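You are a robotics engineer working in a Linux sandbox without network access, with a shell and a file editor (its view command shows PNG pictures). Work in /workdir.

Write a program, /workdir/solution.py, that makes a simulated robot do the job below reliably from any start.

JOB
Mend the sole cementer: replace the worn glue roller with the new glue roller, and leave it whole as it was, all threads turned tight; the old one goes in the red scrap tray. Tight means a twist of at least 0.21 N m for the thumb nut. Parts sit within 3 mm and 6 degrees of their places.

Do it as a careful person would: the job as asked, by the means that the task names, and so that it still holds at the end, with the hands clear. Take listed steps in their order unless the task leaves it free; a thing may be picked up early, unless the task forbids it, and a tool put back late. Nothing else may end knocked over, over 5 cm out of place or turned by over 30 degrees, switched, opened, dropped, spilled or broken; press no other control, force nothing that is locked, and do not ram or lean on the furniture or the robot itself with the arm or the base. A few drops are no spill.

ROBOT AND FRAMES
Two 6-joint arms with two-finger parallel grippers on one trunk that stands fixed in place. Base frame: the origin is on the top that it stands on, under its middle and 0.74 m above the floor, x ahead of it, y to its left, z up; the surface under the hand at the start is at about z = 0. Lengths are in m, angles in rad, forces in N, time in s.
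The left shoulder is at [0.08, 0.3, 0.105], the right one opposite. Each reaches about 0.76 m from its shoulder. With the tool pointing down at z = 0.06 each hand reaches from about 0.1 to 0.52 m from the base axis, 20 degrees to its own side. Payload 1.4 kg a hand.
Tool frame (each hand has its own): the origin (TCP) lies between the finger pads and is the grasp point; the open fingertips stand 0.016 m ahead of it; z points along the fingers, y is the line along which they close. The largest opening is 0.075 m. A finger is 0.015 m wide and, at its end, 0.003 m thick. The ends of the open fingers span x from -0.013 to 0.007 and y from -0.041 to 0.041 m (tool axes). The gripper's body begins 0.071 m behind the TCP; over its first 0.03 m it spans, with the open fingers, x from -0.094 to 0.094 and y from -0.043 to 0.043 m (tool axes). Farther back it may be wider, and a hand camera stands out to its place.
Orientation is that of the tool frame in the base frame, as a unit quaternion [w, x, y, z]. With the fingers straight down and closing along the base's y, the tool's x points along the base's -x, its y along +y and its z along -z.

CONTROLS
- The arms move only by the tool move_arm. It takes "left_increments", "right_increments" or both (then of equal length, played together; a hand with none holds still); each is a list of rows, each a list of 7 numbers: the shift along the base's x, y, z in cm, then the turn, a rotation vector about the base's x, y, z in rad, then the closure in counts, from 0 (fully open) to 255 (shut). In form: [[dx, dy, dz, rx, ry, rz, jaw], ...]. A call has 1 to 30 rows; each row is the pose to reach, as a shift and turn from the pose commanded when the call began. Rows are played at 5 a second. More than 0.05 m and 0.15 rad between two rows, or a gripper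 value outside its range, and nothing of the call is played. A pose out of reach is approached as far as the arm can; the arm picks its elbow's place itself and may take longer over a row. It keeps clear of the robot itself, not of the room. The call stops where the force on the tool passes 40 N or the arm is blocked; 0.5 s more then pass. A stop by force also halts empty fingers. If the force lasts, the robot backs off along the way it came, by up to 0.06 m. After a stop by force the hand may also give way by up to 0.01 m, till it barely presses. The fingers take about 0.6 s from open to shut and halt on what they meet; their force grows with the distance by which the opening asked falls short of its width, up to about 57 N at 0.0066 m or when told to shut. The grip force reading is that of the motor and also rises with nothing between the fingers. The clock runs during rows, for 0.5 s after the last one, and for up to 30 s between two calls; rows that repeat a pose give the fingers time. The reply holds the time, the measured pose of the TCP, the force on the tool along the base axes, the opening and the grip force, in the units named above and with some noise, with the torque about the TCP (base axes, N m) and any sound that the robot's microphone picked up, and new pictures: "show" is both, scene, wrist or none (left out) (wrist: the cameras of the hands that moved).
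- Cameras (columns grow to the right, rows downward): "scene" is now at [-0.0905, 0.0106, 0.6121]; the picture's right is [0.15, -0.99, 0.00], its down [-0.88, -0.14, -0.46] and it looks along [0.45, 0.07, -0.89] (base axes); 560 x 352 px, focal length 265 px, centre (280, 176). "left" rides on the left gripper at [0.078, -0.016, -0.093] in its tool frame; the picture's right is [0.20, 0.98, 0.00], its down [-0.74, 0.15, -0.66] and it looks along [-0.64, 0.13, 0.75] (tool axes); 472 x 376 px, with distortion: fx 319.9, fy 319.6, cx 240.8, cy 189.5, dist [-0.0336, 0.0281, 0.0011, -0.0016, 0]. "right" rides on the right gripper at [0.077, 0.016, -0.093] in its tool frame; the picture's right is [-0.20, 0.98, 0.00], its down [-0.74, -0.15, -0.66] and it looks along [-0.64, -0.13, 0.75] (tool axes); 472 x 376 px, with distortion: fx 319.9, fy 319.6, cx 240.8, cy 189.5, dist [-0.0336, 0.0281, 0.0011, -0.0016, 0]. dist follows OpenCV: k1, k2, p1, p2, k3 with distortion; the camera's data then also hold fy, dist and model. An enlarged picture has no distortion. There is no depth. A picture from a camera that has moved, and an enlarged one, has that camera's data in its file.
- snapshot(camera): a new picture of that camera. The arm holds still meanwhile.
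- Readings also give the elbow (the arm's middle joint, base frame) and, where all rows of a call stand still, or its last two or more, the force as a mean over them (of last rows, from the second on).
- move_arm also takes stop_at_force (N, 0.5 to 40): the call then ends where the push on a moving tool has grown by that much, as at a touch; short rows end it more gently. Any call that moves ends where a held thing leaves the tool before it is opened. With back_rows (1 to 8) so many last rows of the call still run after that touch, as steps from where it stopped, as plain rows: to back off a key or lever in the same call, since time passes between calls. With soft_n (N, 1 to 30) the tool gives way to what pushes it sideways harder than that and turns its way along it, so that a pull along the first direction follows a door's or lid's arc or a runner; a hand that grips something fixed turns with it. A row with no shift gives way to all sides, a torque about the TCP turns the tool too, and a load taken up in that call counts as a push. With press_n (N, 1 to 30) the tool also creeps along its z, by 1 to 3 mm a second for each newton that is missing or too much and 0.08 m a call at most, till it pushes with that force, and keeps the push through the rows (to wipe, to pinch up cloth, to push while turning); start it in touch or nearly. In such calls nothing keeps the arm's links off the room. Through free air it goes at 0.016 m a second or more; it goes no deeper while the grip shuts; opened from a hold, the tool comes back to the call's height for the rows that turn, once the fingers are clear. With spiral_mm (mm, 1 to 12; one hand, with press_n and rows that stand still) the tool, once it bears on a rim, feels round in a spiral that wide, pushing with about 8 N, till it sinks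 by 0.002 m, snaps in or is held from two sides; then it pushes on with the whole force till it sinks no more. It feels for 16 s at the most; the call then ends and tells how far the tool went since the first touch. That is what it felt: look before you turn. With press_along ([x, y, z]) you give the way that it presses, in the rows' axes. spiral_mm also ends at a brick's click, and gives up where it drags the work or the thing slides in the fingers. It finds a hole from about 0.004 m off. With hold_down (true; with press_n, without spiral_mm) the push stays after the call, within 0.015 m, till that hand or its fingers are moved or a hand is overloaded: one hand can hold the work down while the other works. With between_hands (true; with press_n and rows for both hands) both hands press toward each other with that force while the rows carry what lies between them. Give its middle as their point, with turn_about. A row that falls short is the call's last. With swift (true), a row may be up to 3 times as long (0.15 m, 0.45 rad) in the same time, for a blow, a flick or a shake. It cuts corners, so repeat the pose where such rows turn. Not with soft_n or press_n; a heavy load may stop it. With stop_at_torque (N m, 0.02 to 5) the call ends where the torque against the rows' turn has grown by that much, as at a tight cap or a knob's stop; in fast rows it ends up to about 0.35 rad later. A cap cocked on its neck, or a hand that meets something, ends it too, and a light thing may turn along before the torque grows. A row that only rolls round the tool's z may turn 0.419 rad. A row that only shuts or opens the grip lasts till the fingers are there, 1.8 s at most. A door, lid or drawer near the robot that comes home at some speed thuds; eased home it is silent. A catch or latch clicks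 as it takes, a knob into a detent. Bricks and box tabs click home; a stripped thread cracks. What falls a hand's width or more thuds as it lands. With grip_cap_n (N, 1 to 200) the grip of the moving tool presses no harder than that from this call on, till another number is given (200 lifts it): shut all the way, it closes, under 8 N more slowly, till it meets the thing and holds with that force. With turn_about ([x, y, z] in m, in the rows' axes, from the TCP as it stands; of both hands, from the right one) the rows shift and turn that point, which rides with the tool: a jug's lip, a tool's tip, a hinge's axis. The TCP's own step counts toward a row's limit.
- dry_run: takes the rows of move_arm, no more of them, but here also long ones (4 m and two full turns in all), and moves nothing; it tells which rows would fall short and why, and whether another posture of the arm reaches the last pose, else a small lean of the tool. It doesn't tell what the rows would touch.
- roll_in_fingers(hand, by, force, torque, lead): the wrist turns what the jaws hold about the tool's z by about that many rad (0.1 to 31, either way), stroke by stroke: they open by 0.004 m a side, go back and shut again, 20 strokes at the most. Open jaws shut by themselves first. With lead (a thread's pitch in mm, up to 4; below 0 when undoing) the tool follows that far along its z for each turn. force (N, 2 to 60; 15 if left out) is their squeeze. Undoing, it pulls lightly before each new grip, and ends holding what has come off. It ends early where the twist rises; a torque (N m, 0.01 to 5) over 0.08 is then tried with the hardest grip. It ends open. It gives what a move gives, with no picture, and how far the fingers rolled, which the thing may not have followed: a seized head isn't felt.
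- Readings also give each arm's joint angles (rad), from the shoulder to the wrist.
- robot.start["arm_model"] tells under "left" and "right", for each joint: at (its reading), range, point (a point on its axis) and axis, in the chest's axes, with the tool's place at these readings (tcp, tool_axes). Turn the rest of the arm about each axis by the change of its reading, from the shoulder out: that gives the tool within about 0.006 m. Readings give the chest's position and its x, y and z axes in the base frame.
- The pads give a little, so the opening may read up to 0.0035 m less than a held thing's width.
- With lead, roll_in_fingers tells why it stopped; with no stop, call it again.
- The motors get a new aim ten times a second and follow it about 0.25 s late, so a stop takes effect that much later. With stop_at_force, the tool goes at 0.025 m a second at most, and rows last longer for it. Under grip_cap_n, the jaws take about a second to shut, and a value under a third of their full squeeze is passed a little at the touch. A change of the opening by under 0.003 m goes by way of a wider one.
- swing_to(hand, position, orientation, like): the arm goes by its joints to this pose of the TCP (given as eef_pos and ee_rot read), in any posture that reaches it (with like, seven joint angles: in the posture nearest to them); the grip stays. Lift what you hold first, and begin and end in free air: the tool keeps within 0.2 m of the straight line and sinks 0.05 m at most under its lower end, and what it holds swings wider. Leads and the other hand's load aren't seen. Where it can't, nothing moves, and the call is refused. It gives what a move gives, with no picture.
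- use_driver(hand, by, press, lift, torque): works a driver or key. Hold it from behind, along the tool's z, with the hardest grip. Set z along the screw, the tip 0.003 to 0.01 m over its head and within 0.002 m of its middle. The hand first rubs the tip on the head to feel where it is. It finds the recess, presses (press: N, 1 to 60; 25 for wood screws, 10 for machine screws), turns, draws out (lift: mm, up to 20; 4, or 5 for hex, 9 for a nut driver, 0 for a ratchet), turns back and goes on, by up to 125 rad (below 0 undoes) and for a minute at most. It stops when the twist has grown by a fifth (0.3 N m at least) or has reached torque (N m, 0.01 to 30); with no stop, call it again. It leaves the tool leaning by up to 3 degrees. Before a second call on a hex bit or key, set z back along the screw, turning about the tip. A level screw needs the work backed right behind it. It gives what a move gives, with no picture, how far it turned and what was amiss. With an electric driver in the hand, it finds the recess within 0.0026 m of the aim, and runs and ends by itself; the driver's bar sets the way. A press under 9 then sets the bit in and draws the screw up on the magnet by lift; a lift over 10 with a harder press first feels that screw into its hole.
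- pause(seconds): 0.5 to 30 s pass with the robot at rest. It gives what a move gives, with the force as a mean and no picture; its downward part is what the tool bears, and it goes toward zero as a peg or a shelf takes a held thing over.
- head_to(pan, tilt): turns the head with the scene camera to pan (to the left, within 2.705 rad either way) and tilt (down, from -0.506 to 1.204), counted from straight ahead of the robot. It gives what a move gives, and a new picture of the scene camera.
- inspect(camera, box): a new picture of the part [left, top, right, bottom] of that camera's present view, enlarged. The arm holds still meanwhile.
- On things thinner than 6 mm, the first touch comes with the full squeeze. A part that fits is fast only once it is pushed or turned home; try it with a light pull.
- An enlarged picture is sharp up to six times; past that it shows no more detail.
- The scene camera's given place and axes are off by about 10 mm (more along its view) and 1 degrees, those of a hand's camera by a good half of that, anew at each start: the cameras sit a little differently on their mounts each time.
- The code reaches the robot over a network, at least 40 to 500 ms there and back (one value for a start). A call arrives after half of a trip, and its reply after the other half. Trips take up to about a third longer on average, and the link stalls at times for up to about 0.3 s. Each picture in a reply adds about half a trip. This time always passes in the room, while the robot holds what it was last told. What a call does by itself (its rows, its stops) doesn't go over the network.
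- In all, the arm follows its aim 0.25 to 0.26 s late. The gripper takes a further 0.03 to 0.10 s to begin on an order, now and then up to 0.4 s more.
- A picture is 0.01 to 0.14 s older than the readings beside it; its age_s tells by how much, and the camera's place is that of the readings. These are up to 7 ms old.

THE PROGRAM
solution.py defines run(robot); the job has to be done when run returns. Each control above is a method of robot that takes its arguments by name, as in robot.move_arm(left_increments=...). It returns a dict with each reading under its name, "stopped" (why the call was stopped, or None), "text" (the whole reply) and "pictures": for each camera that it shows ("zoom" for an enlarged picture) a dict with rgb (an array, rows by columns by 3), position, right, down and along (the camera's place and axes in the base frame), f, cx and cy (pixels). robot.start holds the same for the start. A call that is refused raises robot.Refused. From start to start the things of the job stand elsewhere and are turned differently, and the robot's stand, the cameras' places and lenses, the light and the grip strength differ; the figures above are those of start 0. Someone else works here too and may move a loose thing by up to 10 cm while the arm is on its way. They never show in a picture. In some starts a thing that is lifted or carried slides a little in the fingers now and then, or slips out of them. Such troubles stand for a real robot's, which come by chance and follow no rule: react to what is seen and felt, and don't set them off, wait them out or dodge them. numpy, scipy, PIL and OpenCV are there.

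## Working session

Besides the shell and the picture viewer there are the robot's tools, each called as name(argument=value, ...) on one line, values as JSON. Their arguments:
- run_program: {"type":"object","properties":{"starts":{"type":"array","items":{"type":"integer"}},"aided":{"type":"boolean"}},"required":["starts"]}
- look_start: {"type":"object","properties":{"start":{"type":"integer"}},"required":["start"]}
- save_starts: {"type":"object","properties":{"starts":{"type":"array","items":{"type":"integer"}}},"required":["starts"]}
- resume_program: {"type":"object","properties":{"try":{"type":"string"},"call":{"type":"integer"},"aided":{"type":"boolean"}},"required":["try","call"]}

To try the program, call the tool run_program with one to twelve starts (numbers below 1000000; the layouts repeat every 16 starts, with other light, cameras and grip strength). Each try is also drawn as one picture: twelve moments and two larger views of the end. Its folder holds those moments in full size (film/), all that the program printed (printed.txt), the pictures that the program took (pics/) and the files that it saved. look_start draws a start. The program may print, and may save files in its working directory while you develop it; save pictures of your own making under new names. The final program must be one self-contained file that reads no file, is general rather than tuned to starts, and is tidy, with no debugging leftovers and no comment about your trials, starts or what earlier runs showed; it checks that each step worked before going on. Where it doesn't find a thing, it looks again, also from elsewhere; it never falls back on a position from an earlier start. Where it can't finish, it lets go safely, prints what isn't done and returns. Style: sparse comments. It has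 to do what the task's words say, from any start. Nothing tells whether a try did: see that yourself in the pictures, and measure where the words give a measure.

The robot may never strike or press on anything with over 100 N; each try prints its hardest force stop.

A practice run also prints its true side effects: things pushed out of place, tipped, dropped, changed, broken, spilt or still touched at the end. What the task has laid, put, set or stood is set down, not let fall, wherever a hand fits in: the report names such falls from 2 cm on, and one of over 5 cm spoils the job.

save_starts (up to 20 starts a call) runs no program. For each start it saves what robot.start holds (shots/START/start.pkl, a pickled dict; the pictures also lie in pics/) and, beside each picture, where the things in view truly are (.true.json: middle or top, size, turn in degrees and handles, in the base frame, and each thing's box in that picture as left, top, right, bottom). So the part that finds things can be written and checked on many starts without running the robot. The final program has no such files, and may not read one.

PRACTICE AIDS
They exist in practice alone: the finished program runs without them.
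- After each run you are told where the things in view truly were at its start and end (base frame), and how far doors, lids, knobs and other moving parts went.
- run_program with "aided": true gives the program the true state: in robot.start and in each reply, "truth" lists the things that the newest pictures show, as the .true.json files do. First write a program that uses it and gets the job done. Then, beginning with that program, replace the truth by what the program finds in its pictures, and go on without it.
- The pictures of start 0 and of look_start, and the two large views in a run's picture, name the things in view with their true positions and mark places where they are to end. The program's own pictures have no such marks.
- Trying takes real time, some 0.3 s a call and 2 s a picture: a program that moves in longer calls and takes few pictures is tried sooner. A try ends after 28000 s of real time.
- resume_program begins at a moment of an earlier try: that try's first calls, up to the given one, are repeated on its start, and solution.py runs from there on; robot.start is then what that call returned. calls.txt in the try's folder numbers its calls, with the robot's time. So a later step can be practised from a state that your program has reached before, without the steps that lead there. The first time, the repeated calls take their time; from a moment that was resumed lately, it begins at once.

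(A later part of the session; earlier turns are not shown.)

```bash
cd /workdir; cat src/a_geom.py src/b_model.py
```

```text
"""Replace the glue roller of the sole cementer.

Solid models of the machine and its parts are fitted to the edges in the
pictures. That gives where the parts are, how they sit in the fingers and how
far the arms' readings are off.
"""
import cv2
import numpy as np
from scipy.linalg import block_diag
from scipy.spatial.transform import Rotation

MM = 1e-3
DEG = np.pi / 180
X, Y, Z = np.eye(3)
GAMMA = 2.2
RNG = np.random.default_rng(0)


class Trouble(Exception):
    """A step did not work out."""


# ---------------------------------------------------------------- poses

def turn(vector):
    return Rotation.from_rotvec(vector).as_matrix()


def rotvec(matrix):
    return Rotation.from_matrix(matrix).as_rotvec()


def pose(position=(0, 0, 0), rotation=np.eye(3)):
    T = np.eye(4)
    T[:3, :3], T[:3, 3] = rotation, position
    return T


def inv(T):
    return pose(-T[:3, :3].T @ T[:3, 3], T[:3, :3].T)


def apply(T, points):
    return np.asarray(points) @ T[:3, :3].T + T[:3, 3]


def shifted(T, shift):
    return pose(T[:3, 3] + shift, T[:3, :3])


def nudged(T, step):
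    """T shifted and turned about its own origin, along the outer axes."""
    return pose(T[:3, 3] + step[:3], turn(step[3:]) @ T[:3, :3])


def gap(A, B):
    """The step that nudges B to A."""
    return np.r_[A[:3, 3] - B[:3, 3], rotvec(A[:3, :3] @ B[:3, :3].T)]


def norm(v):
    return np.linalg.norm(v, axis=-1)


def unit(v):
    return v / (norm(v)[..., None] + 1e-12)


def spread(mm, degrees):
    return np.r_[np.ones(3) * mm * MM, np.ones(3) * degrees * DEG]


def yaw_of(T):
    return np.arctan2(T[1, 0] - T[0, 1], T[0, 0] + T[1, 1])


# ---------------------------------------------------------------- solids

class Box:
    """A box given by its spans in mm."""

    def __init__(self, colour, x, y, z, bevel=0.0, traced=True):
        spans = np.sort([x, y, z]) * MM
        self.colour, self.bevel, self.traced = colour, bevel * MM, traced
        self.centre, self.half = spans.mean(1), np.ptp(spans, axis=1) / 2

    def hit(self, eye, rays):
        rays = np.where(abs(rays) < 1e-9, 1e-9, rays)
        middle, reach = (self.centre - eye) / rays, abs((self.half - 0.3 * self.bevel) / rays)
        near, far = (middle - reach).max(1), (middle + reach).min(1)
        normals = -np.eye(3)[(middle - reach).argmax(1)] * np.sign(rays)
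        return np.where((near < far) & (near > 0), near, np.inf), normals

    def edges(self, eye, pitch):
        """Yield points, tangents and outward directions of the edges that face the eye."""
        for axis in range(3):
            along, a, b = np.roll(np.eye(3), -axis, axis=0)
            for m, n in ((a, b), (a, -b), (-a, b), (-a, -b)):
                middle = self.centre + (m + n) * self.half
                facing = int((eye - middle) @ m > 0) + int((eye - middle) @ n > 0)
                if facing == 0 or (facing == 2 and self.bevel):
                    continue
                out = unit(np.cross(along, eye - middle))
                out = out if out @ (m + n) > 0 else -out
                middle = middle + self.bevel * (out - m - n)
                yield middle + np.outer(stations(self.half[axis] - self.bevel, pitch), along), along, out

    def corners(self):
        return self.centre + self.half * [(i, j, k) for i in (-1, 1) for j in (-1, 1) for k in (-1, 1)]


class Rod:
    """A cylinder along one axis, in mm: its span on that axis and its place on the other two."""

    def __init__(self, colour, axis, span, radius, at=(0, 0), traced=True):
        self.colour, self.radius, self.traced = colour, radius * MM, traced
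        self.along, self.a, self.b = np.roll(np.eye(3), -axis, axis=0)
        self.centre = np.insert(np.array(at, float), axis, np.mean(span)) * MM
        self.half = np.ptp(span) / 2 * MM

    def hit(self, eye, rays):
        eye = eye - self.centre
        height, climb = eye @ self.along, rays @ self.along
        flat_eye, flat = eye - height * self.along, rays - np.outer(climb, self.along)
        climb = np.where(abs(climb) < 1e-9, 1e-9, climb)
        a, b = (flat ** 2).sum(1) + 1e-12, flat @ flat_eye
        square = b * b - a * (flat_eye @ flat_eye - self.radius ** 2)
        root = np.sqrt(np.maximum(square, 0))
        side, cap = (-b - root) / a, -height / climb - abs(self.half / climb)
        near, far = np.maximum(side, cap), np.minimum((-b + root) / a, cap + 2 * abs(self.half / climb))
        normals = np.where((side > cap)[:, None], unit(flat_eye + flat * side[:, None]),
                           -np.outer(np.sign(climb), self.along))
        return np.where((square > 0) & (near < far) & (near > 0), near, np.inf), normals

    def ring(self, count):
        angles = np.arange(count) * 2 * np.pi / count
        return np.outer(np.cos(angles), self.a) + np.outer(np.sin(angles), self.b)

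    def edges(self, eye, pitch):
        radial = self.ring(max(10, int(2 * np.pi * self.radius / pitch)))
        for cap in (self.along, -self.along):
            points = self.centre + cap * self.half + radial * self.radius
            seen = ((eye - points) @ cap > 0) | (((eye - points) * radial).sum(1) > 0)
            yield points[seen], np.cross(self.along, radial[seen]), radial[seen] + cap
        flat = (eye - self.centre) * (1 - self.along)
        if norm(flat) > self.radius and self.half > pitch / 2:
            cos = self.radius / norm(flat)
            for sin in np.sqrt(1 - cos * cos) * np.array([1, -1]):
                out = cos * unit(flat) + sin * np.cross(self.along, unit(flat))
                line = np.outer(stations(self.half, pitch), self.along)
                yield self.centre + out * self.radius + line, self.along, out

    def corners(self):
        rim = self.centre + self.ring(16) * self.radius
        return np.r_[rim + self.along * self.half, rim - self.along * self.half]


class Outline:
    """A bare silhouette in mm, which hides nothing."""

    traced = True

    def __init__(self, colour, points):
        self.colour, self.points = colour, np.array(points) * MM
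        self.centre = (self.points[0] + self.points[-1] + self.points[len(points) // 2]) / 3

    def hit(self, eye, rays):
        return np.full(len(rays), np.inf), rays

    def edges(self, eye, pitch):
        first = self.points[0]
        sense = np.sign(np.cross(self.points[1] - first, eye - first) @ (first - self.centre))
        for a, b in zip(self.points, self.points[1:]):
            line = np.outer(stations(norm(b - a) / 2, pitch / 2), unit(b - a))
            yield (a + b) / 2 + line, unit(b - a), sense * unit(np.cross(b - a, eye - a))


def stations(half, pitch):
    count = max(1, int(2 * half / pitch))
    return ((np.arange(count) + 0.5) / count * 2 - 1) * half


# ---------------------------------------------------------------- the things, in mm

COLOURS = dict(wood=(140, 98, 58), green=(62, 112, 82), plate=(190, 187, 182), black=(38, 37, 36),
               steel=(135, 130, 125), brass=(130, 85, 12), blue=(58, 92, 118), orange=(225, 95, 28),
               worn=(105, 78, 40), beech=(165, 120, 70), red=(180, 28, 22))
SIDES = (1, -1)

# The machine's origin is on the table under the rollers' middle; y runs along them to the motor.
FRAME = [Box("green", (-60, 135), (-105, 145), (0, 12), bevel=2.5),
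         Box("plate", (-57, -39), (-50, 50), (12, 12.3)),
         Box("blue", (15.5, 56), (89, 136), (12, 58.7), bevel=3),
         Rod("blue", 0, (56, 111), 20, (113.3, 36.3)),
         Box("steel", (-34, 34), (-58, 58), (12, 25), bevel=3, traced=False),
         *[Rod("steel", 2, (12, 14.5), 4.6, (x, y)) for x in (-48.8, 124) for y in (-93.7, 133.8)],
         *[Box("green", (i * 12.5, i * 36), (j * 60, j * 72), (12, 118)) for i in SIDES for j in SIDES],
         *[Box("green", (i * 8.5, i * 12.5), (j * 60, j * 72), (12, 64)) for i in SIDES for j in SIDES],
         *[Box("green", (-8.5, 8.5), (j * 60, j * 72), (12, 44)) for j in SIDES],
         *[Rod("plate", 2, (118, 136.6), 3.9, (24 * j, 66 * j)) for j in SIDES]]
PLATE = [Box("plate", (-36, 36), (-82, 82), (-14, -6)), Box("black", (-7, 7), (-25, 25), (-8, 14), bevel=3)]
NUT = [Rod("black", 2, (-3, 7.5), 14.8), Rod("black", 2, (-7.5, -3), 8, traced=False)]
BLOCK = [Box("brass", (-26, 26), (-31, -25.3), (-30, -11.3)),
         Box("brass", (-11.6, 11.6), (-25.3, -11), (-30, -8.3)),
         Box("brass", (-16.8, 16.8), (-11, -7.8), (-30, -13.3)),
         Box("brass", (-1.5, 1.5), (-7.8, 18.5), (-30, -20.5)),
         Box("brass", (-1.5, 1.5), (18.5, 31), (-30, 30))]
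PRESSURE_ROLLER = [Rod("plate", 1, (-52.3, 52.3), 17), Rod("plate", 1, (-59, 59), 14), Rod("plate", 1, (-75, 75), 12)]
TRAY = [Box("red", (-52, 52), (-107, 107), (0, 4), traced=False),
        *[Box("red", (i * 52, i * 55), (-110, 110), (0, 35), bevel=1) for i in SIDES],
        *[Box("red", (-55, 55), (j * 107, j * 110), (0, 35), bevel=1) for j in SIDES]]


def glue_roller(colour):
    return [Rod(colour, 1, (-50, 50), 22), Rod("steel", 1, (-58.5, 58.5), 11), Rod("steel", 1, (-75, 75), 8),
            Rod("brass", 1, (75, 83), 10.3)]


# A finger's silhouette as the hand camera sees it, in tool axes with y from the pad outward.
FINGER = np.array([(-52.8, 2.0, -37), (-34.3, 1.0, -15), (-20.8, 0.2, 1), (-12.4, -0.1, 9), (-5.5, -0.4, 15),
                   (5.6, -0.7, 14.7), (5.6, 1.0, 14.7), (6.5, 2.0, 13), (5.0, 4.7, 5), (5.0, 6.3, -5),
                   (5.4, 7.8, -13), (5.2, 11.4, -21), (5.2, 17.2, -35)])


def fingers(width, points=FINGER):
    return [(points + [0, width / 2 / MM, 0]) * [1, side, 1] for side in SIDES]



def hand(width):
    """Boxes round the fingers, the gripper's body and the camera."""
    half = width / 2 / MM
    steps = [((-13, 7), 5, (8, 16)), ((-26, 7), 7, (-5, 8)), ((-40, 7), 12, (-21, -5)), ((-75, 7), 25, (-71, -21))]
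    return [*[Box("black", x, (j * half, j * (half + thick)), z) for x, thick, z in steps for j in SIDES],
            Box("black", (-94, 10), (-50, 50), (-120, -71)), Box("black", (63, 93), (-31, 31), (-115, -85))]
```

```bash
cd /workdir; cat src/c_vision.py src/d_arm.py
```

```text
# ---------------------------------------------------------------- pictures

def tint(rgb):
    """Brightness and two hue channels, nearly independent of the exposure in their differences."""
    rgb = np.asarray(rgb, np.float32) + 12
    total = rgb.sum(-1)
    r, g, b = np.moveaxis(rgb, -1, 0) / total
    return np.stack([0.3 * np.log(total), 1.8 * (r - g), 0.8 * (r + g - 2 * b)], -1)


class View:
    """An undistorted picture with the pose of its camera."""

    def __init__(self, picture):
        self.f = picture["f"]
        self.centre = np.array([picture["cx"], picture["cy"]]) - 0.5
        rgb = np.ascontiguousarray(picture["rgb"], np.uint8)
        self.size = np.array(rgb.shape[1::-1])
        if picture.get("dist") is not None:
            lens, plain = (np.array([[self.f, 0, self.centre[0]], [0, fy, self.centre[1]], [0, 0, 1]])
                           for fy in (picture["fy"], self.f))
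            maps = cv2.initUndistortRectifyMap(lens, np.array(picture["dist"], float), None, plain,
                                               rgb.shape[1::-1], cv2.CV_32FC1)
            rgb = cv2.remap(rgb, *maps, cv2.INTER_CUBIC, borderMode=cv2.BORDER_REPLICATE)
        self.rgb = 255 * cv2.GaussianBlur((rgb.astype(np.float32) / 255) ** GAMMA, (0, 0), 0.7) ** (1 / GAMMA)
        self.tint = tint(cv2.GaussianBlur(self.rgb, (0, 0), 0.7))
        axes = np.column_stack([picture[k] for k in ("right", "down", "along")])
        self.read = pose(picture["position"], turn(rotvec(axes)))
        self.T = self.read
        self.hidden = np.zeros(rgb.shape[:2], np.uint8)

    @property
    def eye(self):
        return self.T[:3, 3]

    def project(self, points):
        local = apply(inv(self.T), points)
        return local[..., :2] / np.maximum(local[..., 2:], 0.01) * self.f + self.centre

    def rays(self, pixels):
        flat = (np.atleast_2d(pixels) - self.centre) / self.f
        return unit(np.c_[flat, np.ones(len(flat))]) @ self.T[:3, :3].T

    def on_plane(self, pixels, height):
        rays = self.rays(pixels)
        return self.eye + rays * ((height - self.eye[2]) / np.minimum(rays[:, 2:], -1e-3))

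    def shows(self, pixels):
        inside = ((pixels > 4) & (pixels < self.size - 5)).all(-1)
        return inside & (self.lookup(self.hidden, pixels) == 0)

    def lookup(self, image, pixels):
        index = np.clip(np.rint(pixels), 0, self.size - 1).astype(int)
        return image[index[..., 1], index[..., 0]]

    def hide(self, points):
        outline = cv2.convexHull(np.clip(self.project(points), -2e4, 2e4).astype(np.int32))
        cv2.fillConvexPoly(self.hidden, outline, 1)


def cast(view, pixels, bodies):
    """Depth, normal, tint and solid number of what each pixel should show."""
    rays = view.rays(pixels)
    depth = np.full(len(rays), 9.0)
    normals = np.tile(Z, (len(rays), 1))
    tints = np.tile(tint(COLOURS["wood"]), (len(rays), 1))
    which = np.full(len(rays), -1)
    solids = [(solid, T) for shape, T in bodies for solid in shape]
    for number, (solid, T) in enumerate(solids):
        near, normal = solid.hit((view.eye - T[:3, 3]) @ T[:3, :3], rays @ T[:3, :3])
        front = near < depth
        if front.any():
            depth[front], normals[front] = near[front], normal[front] @ T[:3, :3].T
            tints[front], which[front] = tint(COLOURS[solid.colour]), number
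    return depth, normals, tints, which


class Trace:
    """The edges of some bodies that a view should show, with the step in tint expected across each."""

    def __init__(self, view, bodies, others=(), pitch=6):
        self.view = view
        rows = [np.zeros((0, 10))]
        solids = [(solid, T) for shape, T in bodies for solid in shape]
        for number, (solid, T) in enumerate(solids):
            if solid.traced:
                R = T[:3, :3]
                eye = (view.eye - T[:3, 3]) @ R
                for points, along, out in solid.edges(eye, pitch * norm(eye - solid.centre) / view.f):
                    ones = np.ones((len(points), 1))
                    rows.append(np.hstack([apply(T, points), ones * along @ R.T, ones * out @ R.T, ones * number]))
        rows = np.vstack(rows)
        rows = rows[view.shows(view.project(rows[:, :3]))]
        points, number = rows[:, :3], rows[:, 9].astype(int)
        pixels = view.project(points)
        across = unit(view.project(points + 1e-4 * rows[:, 3:6]) - pixels)[:, ::-1] * [1, -1]
        outward = ((view.project(points + 1e-4 * rows[:, 6:9]) - pixels) * across).sum(1)
        across *= np.where(outward < 0, -1, 1)[:, None]
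        sides = cast(view, np.r_[pixels - 1.5 * across, pixels + 1.5 * across], [*bodies, *others])
        depth, normals, tints, which = (np.array(np.split(values, 2)) for values in sides)
        distance = norm(points - view.eye)
        slack = 0.002 + 8 * distance / view.f
        step = tints[1] - tint([COLOURS[solid.colour] for solid, _ in solids])[number]
        bare = np.array([isinstance(solid, Outline) for solid, _ in solids])[number]
        flush = (norm(step) < 0.01) & ((normals[0] * normals[1]).sum(1) > 0.9)
        keep = (bare | (which[0] == number)) & ((depth[1] > distance - slack) | (which[1] == number)) & ~flush
        self.points, self.pixels, self.across = points[keep], pixels[keep], across[keep]
        self.step, self.solid = unit(step[keep]).astype(np.float32), number[keep]
        self.weight = np.clip(0.4 + 2 * norm(step[keep]), 0, 1)

    def flow(self, frame):
        """How the pixels move when the bodies shift along and turn about the axes of a frame."""
        R, local = frame[:3, :3], apply(inv(frame), self.points)
        moves = [R @ axis for axis in np.eye(3)] + [np.cross(axis, local) @ R.T for axis in np.eye(3)]
        return np.stack([self.view.project(self.points + 1e-5 * move) - self.pixels for move in moves], -1) / 1e-5

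    @staticmethod
    def response(change, step):
        return np.maximum((change * step).sum(-1), 0.4 * norm(change))

    def scores(self, frame, motions, reach):
        some = RNG.permutation(len(self.points))[:260]
        pixels = self.pixels[some] + np.moveaxis(self.flow(frame)[some] @ motions.T, -1, 0)
        outer, inner = (self.view.lookup(self.view.tint, pixels + side * reach * self.across[some]) for side in (1, -1))
        strength = self.response(outer - inner, self.step[some])
        return (strength / (strength + 0.12)) @ self.weight[some]

    def measure(self, reach):
        """Offset in pixels of the nearest fitting edge in the picture, and how clear it is."""
        if not len(self.points):
            return np.zeros(0), np.zeros(0)
        offsets = np.arange(-reach - 3, reach + 4)
        line = self.pixels[:, None] + offsets[:, None] * self.across[:, None]
        along = self.across[:, None, ::-1] * [1, -1]
        profile = sum(cv2.remap(self.view.rgb, (line + k * along).astype(np.float32), None, cv2.INTER_LINEAR,
                                borderMode=cv2.BORDER_REPLICATE) for k in (-1.5, 0, 1.5)) / 3
        light = 255 * (profile / 255) ** GAMMA
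        slope = norm(light[:, 2:] - light[:, :-2])
        tints = tint(profile)
        strength = self.response(tints[:, 4:] - tints[:, :-4], self.step[:, None])
        before, here, after = slope[:, :-2], slope[:, 1:-1], slope[:, 2:]
        exact = offsets[2:-2] + np.clip(0.5 * (after - before) / (2 * here - before - after + 1e-6), -0.5, 0.5)
        clear = strength ** 2 / (strength ** 2 + 0.05 ** 2) * ((here >= before) & (here > after))
        best = (clear * np.sqrt(strength) * np.exp(-(exact / reach) ** 2)).argmax(1)
        rows = np.arange(len(best))
        return exact[rows, best], clear[rows, best]


class Fit:
    """The rigid motion of some bodies that lays their edges on those in the views.

    doubt (spreads or a covariance) tells how far they may shift along and turn about the axes of frame.
    """

    def __init__(self, views, bodies, frame, doubt, others=(), search=True):
        self.views, self.bodies, self.frame, self.others = views, bodies, frame, others
        self.prior = np.linalg.inv(doubt if doubt.ndim == 2 else np.diag(doubt ** 2))
        starts = self.search() if search else [np.zeros(6)]
        results = [self.refine(start) for start in starts]
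        _, self.match, self.step, self.covariance, self.count = max(results, key=lambda result: result[0])
        self.motion = self.motion_of(self.step)

    def motion_of(self, step):
        return self.frame @ pose(step[:3], turn(step[3:])) @ inv(self.frame)

    def traces(self, step):
        bodies = [(shape, self.motion_of(step) @ T) for shape, T in self.bodies]
        return [Trace(view, bodies, self.others) for view in self.views], self.frame @ pose(step[:3])

    def search(self):
        """A few distinct good guesses, from random tries at ever finer scales."""
        elite = np.zeros((1, 6))
        for stage, reach in enumerate((8, 5, 3, 2)):
            traces, frame = self.traces(elite[0])
            traces = [trace for trace in traces if len(trace.points)]
            if not traces:
                return elite[:1]
            flow = np.vstack([np.einsum("ni,nik->nk", trace.across, trace.flow(frame)) for trace in traces])
            metric = flow.T @ flow / len(flow)
            scatter = np.linalg.inv(self.prior + (stage > 0) * 5 * metric / reach ** 2)
            tries = RNG.standard_normal((1000 if stage else 2500, 6)) @ np.linalg.cholesky(scatter).T
            tries = np.r_[elite, tries + elite[RNG.integers(len(elite), size=len(tries))]]
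            score = sum(trace.scores(frame, tries - elite[0], reach) for trace in traces)
            score = score / score.max() - 0.004 * (tries @ self.prior * tries).sum(1)
            elite = tries[np.argsort(-score)[:25]]
        starts = []
        for step in [*elite, np.zeros(6)]:
            apart = all((step - other) @ metric @ (step - other) > 9 for other in starts)
            if apart and (len(starts) < 2 or not step.any()):
                starts.append(step)
        return starts

    def refine(self, step):
        prior = self.prior
        for reach in (8, 5, 3, 3):
            traces, frame = self.traces(step)
            flow = np.vstack([np.einsum("ni,nik->nk", trace.across, trace.flow(frame)) for trace in traces])
            offset, clear = np.hstack([trace.measure(reach) for trace in traces])
            weight = np.hstack([trace.weight for trace in traces])
            change = np.zeros(6)
            for width in np.geomspace(reach * 0.7, reach * 0.3, 6):
                trust = weight * clear / (1 + ((offset - flow @ change) / width) ** 2) ** 2
                information = flow.T @ (flow * trust[:, None]) / 4 + prior
                change = np.linalg.solve(information, flow.T @ (trust * offset) / 4 - prior @ step)
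            step = step + change
        found = weight @ (clear * (abs(offset - flow @ change) < 1.5))
        match = found / (weight.sum() + 3)
        merit = found / (weight.sum() + 20) - 0.004 * step @ prior @ step
        return merit, match, step, np.linalg.inv(information), found


# ---------------------------------------------------------------- arms

class Link:
    """The robot's controls, with the newest readings."""

    def __init__(self, robot):
        self.robot = robot
        self.readings = dict(robot.start)

    def call(self, name, **arguments):
        try:
            reply = getattr(self.robot, name)(**arguments)
        except self.robot.Refused as refusal:
            raise Trouble(f"{name} was refused: {refusal}") from refusal
        self.readings.update(reply)
        return reply


def hand_down(heading, lean):
    """Tool axes with the camera facing along heading and the fingers leaning that way too."""
    return turn(Z * heading) @ turn(-Y * lean) @ np.diag([-1.0, 1.0, -1.0])


class Arm:
    """One arm, driven in world poses by way of what its camera has shown about its readings."""

    STICTION = np.array([0.28, 0.42, 0.45, 0.3, 0.28, 0.3]) * DEG
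    STIFFNESS = np.array([80, 80, 80, 10, 10, 10])
    OPEN = 0.075

    def __init__(self, link, name):
        self.link, self.name, self.side = link, name, 1 if name == "left" else -1
        model = link.readings["arm_model"][name]
        self.used = norm(np.array(model["axis"])) > 0.5
        self.axes, self.points, self.zero, self.limits = (np.array(model[key], float)[self.used]
                                                          for key in ("axis", "point", "at", "range"))
        self.chest = pose(link.readings["chest position"])
        self.shoulder = apply(self.chest, self.points[0])
        self.flange = pose(model["tcp"], turn(rotvec(np.array(model["tool_axes"]).T)))
        self.q = self.aim = self.solve(self.read_pose(), self.zero)
        self.bias = np.zeros(6)
        self.play = np.zeros(6)
        self.travel = np.zeros(6)
        self.opening = self.OPEN
        self.sightings = []
        self.mount = None
        self.load = None

    def reading(self, key):
        return np.array(self.link.readings[f"{self.name}_{key}"], float)

    def read_pose(self):
        return pose(self.reading("eef_pos"), Rotation.from_quat(np.roll(self.reading("ee_rot"), -1)).as_matrix())

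    @property
    def width(self):
        return float(self.reading("width"))

    @property
    def T(self):
        return nudged(self.forward(self.q)[0], self.error(self.q))

    def forward(self, q):
        T, axes, points = self.chest, [], []
        for axis, point, R in zip(unit(self.axes), self.points, turn(unit(self.axes) * (q - self.zero)[:, None])):
            axes.append(T[:3, :3] @ axis)
            points.append(apply(T, point))
            T = T @ pose(point - R @ point, R)
        T = T @ self.flange
        return T, np.c_[np.cross(axes, T[:3, 3] - points), axes].T

    def solve(self, T, q):
        for _ in range(30):
            here, J = self.forward(q)
            step = np.linalg.solve(J.T @ J + 1e-5 * np.eye(6), J.T @ gap(T, here))
            q = q + step / max(1, 2 * abs(step).max())
            if abs(step).max() < 1e-4:
                break
        return q

    def joints_for(self, T, q=None):
        q = self.solve(T, self.q if q is None else q)
        return self.solve(nudged(T, -self.error(q)), q)

    def reaches(self, T, margin=0.04):
        q = self.joints_for(T, self.zero)
        inside = (q > self.limits[:, 0] + margin) & (q < self.limits[:, 1] - margin)
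        return inside.all() and norm(gap(T, nudged(self.forward(q)[0], self.error(q)))) < 0.01

    def sweep(self, goal):
        """Poses from here to a goal as the joints would go, at an evenly changing height."""
        start, end = self.T, self.joints_for(goal, self.zero)
        count = int(max(abs(end - self.q).max() / 0.12, norm(gap(goal, start)[:3]) / 0.02)) + 2
        way = [nudged(self.forward(q)[0], self.error(q)) for q in np.linspace(self.q, end, count)]
        return [shifted(T, Z * (z - T[2, 3])) for T, z in zip(way, np.linspace(start[2, 3], goal[2, 3], count))]

    def tipped(self, T, angle):
        """T with the fingers leaning farther away from the shoulder, which lets the arm reach higher."""
        return nudged(T, np.r_[0, 0, 0, unit(np.cross(T[:3, 3] - self.shoulder, Z)) * angle])

    def bearing(self, point):
        return np.arctan2(*(point - self.shoulder)[1::-1])

    # The error of the readings is a Gaussian process: fixed offsets of the joints, the base and the
    # camera, a part that drifts with posture, the gears' play, and a part that any motion renews.

    def state(self, q):
        T, J = self.forward(q)
        base = np.c_[np.r_[X, 0, 0, 0] * 0.01, np.r_[Y, 0, 0, 0] * 0.01, np.r_[Z, 0, 0, 0] * 0.001]
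        tool = np.kron(np.eye(2), T[:3, :3]) * spread(0.7, 0.4)
        fixed = np.c_[J * 2.2 * DEG, J * self.play * 0.2 * DEG, base, tool]
        return q, self.travel + abs(q - self.q), J, fixed

    @staticmethod
    def kernel(these, those):
        (qa, ta, Ja, Fa), (qb, tb, Jb, Fb) = (map(np.array, zip(*states)) for states in (these, those))
        drift = (0.35 * DEG) ** 2 * np.exp(-0.5 * (((qa[:, None] - qb) * [1, 4, 3, 3, 2, 0.7]) ** 2).sum(-1))
        fresh = (0.15 * DEG) ** 2 * np.exp(-abs(ta[:, None] - tb) / (3 * DEG))
        blocks = np.einsum("aij,abj,bkj->aibk", Ja, drift[..., None] + fresh, Jb)
        return blocks.reshape(6 * len(qa), -1) + np.vstack(Fa) @ np.vstack(Fb).T

    def error(self, q):
        if not self.sightings:
            return np.zeros(6)
        return self.kernel([self.state(q)], self.states) @ self.weights

    def doubt(self):
        now = [self.state(self.q)]
        if not self.sightings:
            return self.kernel(now, now)
        cross = self.kernel(now, self.states)
        return self.kernel(now, now) - cross @ self.inverse @ cross.T

    def learn(self, T, covariance):
        noise = covariance + np.diag(spread(0.15, 0.06) ** 2)
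        self.sightings.append((self.state(self.q), gap(T, self.forward(self.q)[0]), noise))
        del self.sightings[8:-40]
        self.states, errors, noises = zip(*self.sightings)
        self.inverse = np.linalg.inv(self.kernel(self.states, self.states) + block_diag(*noises))
        self.weights = self.inverse @ np.concatenate(errors)

    def sag(self, q):
        """How far the joints give under the load."""
        if not self.load:
            return np.zeros(6)
        T, J = self.forward(q)
        lever = T[:3, :3] @ apply(self.load.held, self.load.centroid)
        return self.load.weight * J.T @ np.r_[Z, np.cross(lever, Z)] / self.STIFFNESS

    @property
    def lead(self):
        return self.aim - self.q - self.bias - self.sag(self.q)

    def follow(self, path, **options):
        """Play world poses as rows. Each joint is led by as much as its friction holds it back."""
        q, lead, aims = self.q, np.clip(self.lead, -self.STICTION, self.STICTION), []
        for T in path:
            goal = self.joints_for(T, q)
            q, lead = goal, np.clip(lead + 3 * (goal - q), -self.STICTION, self.STICTION)
            aims.append(q + lead + self.bias + self.sag(q))
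        return self.drive(aims, **options)

    def drive(self, aims, opening=None, touch=False, **options):
        """Send joint aims. Unless the hand may touch something, what they miss is learnt as a bias."""
        if opening is not None:
            self.opening = opening
        jaw = float(np.clip(255 * (1 - self.opening / self.OPEN), 0, 255))
        poses = [self.forward(self.aim)[0]]
        for aim in aims:
            poses += between(poses[-1], self.forward(aim)[0], 0.048, 0.4 if options.get("swift") else 0.145)
        rows = [[*map(float, gap(T, poses[0]) * [100, 100, 100, 1, 1, 1]), jaw] for T in poses[1:]]
        reply = self.link.call("move_arm", **{f"{self.name}_increments": rows}, **options)
        q = self.solve(self.read_pose(), self.reading("joint angles")[self.used])
        self.travel = self.travel + abs(q - self.q)
        self.play = np.clip(self.play + (q - self.q) / (0.25 * DEG), -1, 1)
        self.q, self.aim = q, aims[-1]
        if reply["stopped"] or "out of reach" in reply["text"]:
            self.aim = q
        elif not touch:
            self.bias = self.bias + 0.8 * (self.lead - np.clip(self.lead, -self.STICTION, self.STICTION))
        return reply

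    def move(self, *goals, pace=0.03, **options):
        path = [self.T]
        for goal in goals:
            path += between(path[-1], goal, pace, 0.13)
        for stretch in np.array_split(path[1:], (len(path) + 25) // 27):
            reply = self.follow(stretch, **options)
            if reply["stopped"]:
                raise Trouble(f"the {self.name} arm was stopped: {reply['stopped']}")
        return reply

    def settle(self, goal, points=((0, 0, 0),), within=1.0 * MM, tries=4):
        """Creep until these points of the tool are at their places."""
        bias = self.bias
        for _ in range(tries):
            if norm((apply(goal, points) - apply(self.T, points)) * [1, 1, 0.6]).max() < within:
                break
            self.follow([goal])
            self.bias = np.clip(self.bias, bias - 0.5 * DEG, bias + 0.5 * DEG)

    def grip(self, opening):
        """Let the joints go slack where they are, then move the fingers."""
        return self.drive([self.q + self.bias] * 2, opening, touch=True)


def between(A, B, pace, swing):
    step = gap(B, A)
    count = int(max(norm(step[:3]) / pace, norm(step[3:]) / swing)) + 1
    return [nudged(A, step * k / count) for k in range(1, count + 1)]
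```

```bash
cd /workdir; cat src/e_world.py
```

```text
# ---------------------------------------------------------------- the bench

class Part:
    """A thing on the bench.

    seat is its pose in the machine's frame, held its pose in the tool's, and axis the one it is round about.
    The tool's point pad goes to its point handle, where it is width thick. depth is the way into its seat.
    """

    def __init__(self, name, shape, seat=None, axis=None, handle=(0, 0, 0), pad=(-4, 0, 8), lean=20, width=0, depth=0, weight=0):
        self.name, self.shape, self.seat, self.axis = name, shape, seat, axis
        self.handle, self.pad = np.array(handle) * MM, np.array(pad) * MM
        self.lean, self.width, self.depth = lean * DEG, width * MM, depth * MM
        self.weight, self.centroid = weight, np.mean([solid.centre for solid in shape[:3]], axis=0)
        self.T = self.held = None
        self.seated = False
        self.corners = np.vstack([solid.corners() for solid in shape])

    def resting(self, T, floor=0.0):
        return shifted(T, Z * (floor - apply(T, self.corners)[:, 2].min()))

    def grasp(self, heading):
        """The tool's pose in the part's frame."""
        R = hand_down(heading, self.lean)
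        return pose(self.handle - R @ self.pad, R)

    def aligned(self, T, like):
        """T spun about the part's own axis to come nearest to another pose."""
        if self.axis is None:
            return T
        a, b = like[:3, :3] @ self.axis, T[:3, :3] @ self.axis
        return pose(T[:3, 3], turn(unit(np.cross(a, b)) * np.arccos(np.clip(a @ b, -1, 1))) @ like[:3, :3])


def colour_mask(view, colour):
    r, g, b = np.moveaxis(view.rgb + 5, -1, 0)
    grey = (r < 1.4 * b) & (g < 1.12 * r) & (b < 1.3 * r)
    level = np.median(r)
    return dict(green=(g > 1.25 * r) & (g > 1.1 * b), red=(r > 2.4 * g) & (g < 1.5 * b),
                orange=(r > 1.85 * g) & (g > 1.7 * b), brass=(g > 2.6 * b) & (r < 2.2 * g),
                black=grey & (r < 0.6 * level), plate=grey & (r > 0.8 * level), steel=grey,
                worn=(g > 2 * b) & (r < 1.35 * g))[colour].astype(np.uint8)


class Bench:
    """What is known of the things on the bench, and the ways to look at them."""

    def __init__(self, robot):
        self.link = Link(robot)
        self.left, self.right = self.arms = [Arm(self.link, name) for name in ("left", "right")]
        self.frame = Part("sole cementer", FRAME)
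        self.nuts = [Part("thumb nut", NUT, pose((0.024 * j, 0.066 * j, 0.1335)), Z,
                          handle=(0, 0, 1), pad=(0, 0, 11), lean=6, width=29.5, depth=11) for j in SIDES]
        self.plate = Part("bridge plate", PLATE, pose((0, 0, 0.132)),
                          handle=(0, 0, 4), pad=(-3, 0, 10), lean=10, width=14, depth=19, weight=2)
        self.pressure = Part("pressure roller", PRESSURE_ROLLER, pose((0, 0, 0.098)), Y, width=34, depth=28, weight=4.3)
        self.blocks = [Part("gap block", BLOCK, pose((0, 0.084 * j, 0.094), np.diag([j, j, 1])),
                            handle=(0, 25, 13), pad=(-3, 0, 3), width=3, depth=54, weight=1.2) for j in SIDES]
        self.worn, self.new = (Part(f"{state} glue roller", glue_roller(colour), pose((0, 0, 0.052)), Y,
                                    width=44, depth=20, weight=3.9) for state, colour in (("worn", "worn"), ("new", "orange")))
        self.tray = Part("scrap tray", TRAY)
        self.stack = [self.worn, *self.blocks, self.pressure, self.plate, *self.nuts]
        self.parts = [self.frame, *self.stack, self.new, self.tray]
        self.head_error = np.eye(4)

    def bodies(self, without=()):
        for arm in self.arms:
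            if arm.load:
                arm.load.T = arm.T @ arm.load.held
        return [(part.shape, part.T) for part in self.parts if part.T is not None and part not in without]

    def home(self, part):
        return self.frame.T @ part.seat

    def machine(self):
        """The frame and the parts that sit in it."""
        return [self.frame] + [part for part in self.parts if part.seated]

    def overview(self, view=None):
        view = view or View(self.link.call("snapshot", camera="scene")["pictures"]["scene"])
        view.T = view.read @ self.head_error
        self.wide = view
        return view

    def face(self, point):
        way = point - self.wide.eye
        pan, tilt = np.arctan2(way[1], way[0]), min(np.arctan2(-way[2], norm(way[:2])), 1.2)
        return self.overview(View(self.link.call("head_to", pan=float(pan), tilt=float(tilt))["pictures"]["scene"]))

    def enlarge(self, camera, wide, points, margin=1.15):
        pixels = wide.project(points)
        half = wide.size / 2 * np.clip((np.ptp(pixels, axis=0) * margin / wide.size).max(), 1 / 6, 1)
        middle = np.clip((pixels.min(0) + pixels.max(0)) / 2, half, wide.size - half)
        box = [int(round(edge)) for edge in (*(middle - half), *(middle + half))]
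        view = View(self.link.call("inspect", camera=camera, box=box)["pictures"]["zoom"])
        view.T = view.read @ inv(wide.read) @ wide.T
        return view

    def closeup(self, points, margin=1.15):
        return self.enlarge("scene", self.wide, points, margin)

    def find(self, view, bodies, colour, others=(), near=None):
        """Search a view for bodies that lie about the origin; give the best match and their pose."""
        corners = np.vstack([apply(T, solid.corners()) for shape, T in bodies for solid in shape[:1]][:1])
        mask = cv2.morphologyEx(colour_mask(view, colour) & (1 - view.hidden), cv2.MORPH_CLOSE, np.ones((5, 5)))
        _, _, stats, centres = cv2.connectedComponentsWithStats(mask)
        spots = view.on_plane(centres, corners[:, 2].mean())
        full = np.prod(np.ptp(corners, axis=0)[:2]) * (view.f / norm(spots - view.eye)) ** 2
        odd = abs(np.log((stats[:, 4] + 1) / full))
        likely = (odd < 2.5) & (abs(spots[:, 0] - 0.27) < 0.3) & (abs(spots[:, 1]) < 0.65)
        if near is not None:
            likely &= norm((spots - near)[:, :2]) < 0.2
        guesses = []
        span = 0.3 * np.ptp(corners, axis=0).max()
        shifts = np.array([(x, y, 0, 0, 0, 0) for x in stations(span, span / 11) for y in stations(span, span / 11)])
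        for spot in spots[likely][np.argsort(odd[likely])[:5]]:
            for yaw in np.arange(0, 360, 10) * DEG:
                T = pose((spot - turn(Z * yaw) @ corners.mean(0)) * [1, 1, 0], turn(Z * yaw))
                trace = Trace(view, [(shape, T @ lie) for shape, lie in bodies], others)
                if len(trace.points) > 5:
                    scores = trace.scores(np.eye(4), shifts, 2) / (min(len(trace.points), 260) + 10)
                    guesses.append((scores.max(), nudged(T, shifts[scores.argmax()])))
        results = [(0, None)]
        for _, T in sorted(guesses, key=lambda guess: -guess[0])[:4]:
            fit = Fit([view], [(shape, T @ lie) for shape, lie in bodies], T, spread([6, 6, 5], [1, 1, 5]), others)
            results.append((fit.match, fit.motion @ T))
        return max(results, key=lambda result: result[0])

    def survey(self, part, bodies, colour):
        """Find a thing with the head camera, turning the head if need be."""
        for point in (None, (0.25, 0, 0), (0.25, 0.3, 0), (0.25, -0.3, 0)):
            view = self.overview() if point is None else self.face(np.array(point))
            match, T = self.find(view, bodies, colour, self.bodies([part]))
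            note("survey", part.name, match, T, view, [(shape, T @ lie) for shape, lie in bodies] if T is not None else None)
            if match > 0.4:
                return T
        raise Trouble(f"the {part.name} is nowhere to be seen")

    def locate_machine(self):
        """Find the machine and make its foot the world's level."""
        whole = [(FRAME, np.eye(4))] + [(part.shape, part.seat) for part in self.stack]
        T = self.survey(self.frame, whole, "green")
        self.face(apply(T, (0.03, 0, 0.03)) * [1, 0.5, 1])
        view = self.closeup(apply(T, self.frame.corners))
        fit = Fit([view], [(shape, T @ seat) for shape, seat in whole], T, spread(8, 1.5))
        if fit.match < 0.45:
            raise Trouble("the sole cementer does not look as expected")
        T = fit.motion @ T
        self.frame.T = pose(view.on_plane(view.project(T[:3, 3]), 0)[0], turn(Z * yaw_of(T)))
        self.head_error = inv(view.read) @ self.frame.T @ inv(T) @ view.T
        self.overview(self.wide)
        for part in self.stack:
            part.T, part.seated = self.home(part), True
        note("machine", "", fit.match, self.frame.T)

    def locate(self, part, colour):
        """Find a loose thing with the head camera and tell from close by which way round it lies."""
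        lie = part.resting(np.eye(4), 0.008 if part is self.new else 0)
        T = self.survey(part, [(part.shape, lie)], colour) @ lie
        view = self.closeup(apply(T, part.corners), 1.5)
        guesses = [T, T @ pose(rotation=turn(Z * np.pi))]
        fits = [Fit([view], [(part.shape, T)], T, spread([6, 8, 1], [0.5, 0.5, 5]), self.bodies([part])) for T in guesses]
        for fit, T in zip(fits, guesses):
            note("locate", part.name, fit.match, fit.motion @ T, view, [(part.shape, fit.motion @ T)])
        fit, T = max(zip(fits, guesses), key=lambda pair: pair[0].match)
        part.T = fit.motion @ T
        check(self, part)

    def hand_view(self, arm, reply=None):
        reply = reply or self.link.call("snapshot", camera=arm.name)
        return self.masked(arm, View(reply["pictures"][arm.name]))

    @staticmethod
    def masked(arm, view):
        view.T = arm.mount
        root = np.r_[FINGER[[0, 12]], [(-75, 2, -62), (6, 45, -62)]]
        for piece in (FINGER[3:9], FINGER[[1, 3, 8, 10]], FINGER[[0, 1, 10, 11]], FINGER[[0, 11, 12]], root):
            for points in fingers(arm.width, np.r_[piece, piece * [1, 0, 1]]):
                view.hide(points * MM)
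        view.hide([(x, y, -0.064) for x in (-0.1, 0) for y in (-0.1, 0.1)])
        view.hidden = cv2.dilate(view.hidden, np.ones((7, 7)))
        view.T = arm.T @ arm.mount
        return view

    def calibrate_mount(self, arm):
        """Tell from the fingers' silhouettes how the camera sits on the hand."""
        views = [View(self.link.call("snapshot", camera=arm.name)["pictures"][arm.name])]
        views[0].T = stated = inv(arm.read_pose()) @ views[0].read
        shape = [Outline("black", points) for points in fingers(arm.width)]
        fit = Fit(views, [(shape, np.eye(4))], stated, spread([3.5, 3.5, 7], 0.4))
        arm.mount = inv(fit.motion) @ stated
        note("mount", arm.name, fit.match, fit.motion)
        return fit.match > 0.65

    def sight(self, arm, reply=None):
        """Take a picture with the hand camera and correct the arm's pose by the machine in it."""
        view = self.hand_view(arm, reply)
        machine = self.machine()
        bodies, others, T = [(part.shape, part.T) for part in machine], self.bodies(machine), arm.T
        view.match = 0
        for width in (1.3, 2, 3):
            fit = Fit([view], bodies, pose(T[:3, 3]), width ** 2 * (arm.doubt() + np.diag(spread(1, 0.3) ** 2)), others)
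            if fit.match > 0.5 and fit.count > 40:
                arm.learn(inv(fit.motion) @ T, fit.covariance)
                view.T, view.match = inv(fit.motion) @ view.T, fit.match
                break
        note("sight", f"{arm.name} n={fit.count:.0f} w={width} sd={np.sqrt(np.diag(fit.covariance))[:3].max()/MM:.1f}", fit.match, pose(-fit.step[:3], turn(-fit.step[3:])), view, bodies, others)
        return view

    def watch(self, part):
        """A close view from the head of a part at the machine, set right by the machine in it."""
        view = self.closeup(np.r_[apply(part.T, part.corners), apply(self.frame.T, self.frame.corners)], 1.05)
        machine = [other for other in self.machine() if other is not part]
        fit = Fit([view], [(other.shape, other.T) for other in machine], self.frame.T, spread(1, 0.15),
                  self.bodies(machine) + [(hand(arm.width), arm.T) for arm in self.arms], search=False)
        view.T = inv(fit.motion) @ view.T
        for arm in self.arms:
            for solid in hand(arm.width):
                view.hide(apply(arm.T, solid.corners()))
        note("watch", "", fit.match, pose(fit.step[:3], turn(fit.step[3:])))
        return view

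    def measure(self, part, views, doubt):
        """Fit a part to the views; tell whether it was there."""
        others = self.bodies([part])
        fit = Fit(views, [(part.shape, part.T)], part.T @ pose(part.handle), doubt, others)
        found = fit.match > 0.45 and fit.count > 8
        for view in views:
            note("measure", f"{part.name} n={fit.count:.0f}", fit.match, pose(fit.step[:3], turn(fit.step[3:])), view, [(part.shape, fit.motion @ part.T)], others)
        if found:
            part.T = part.aligned(fit.motion @ part.T, part.T)
            for arm in self.arms:
                if arm.load is part:
                    part.held = inv(arm.T) @ part.T
        check(self, part)
        return found
```

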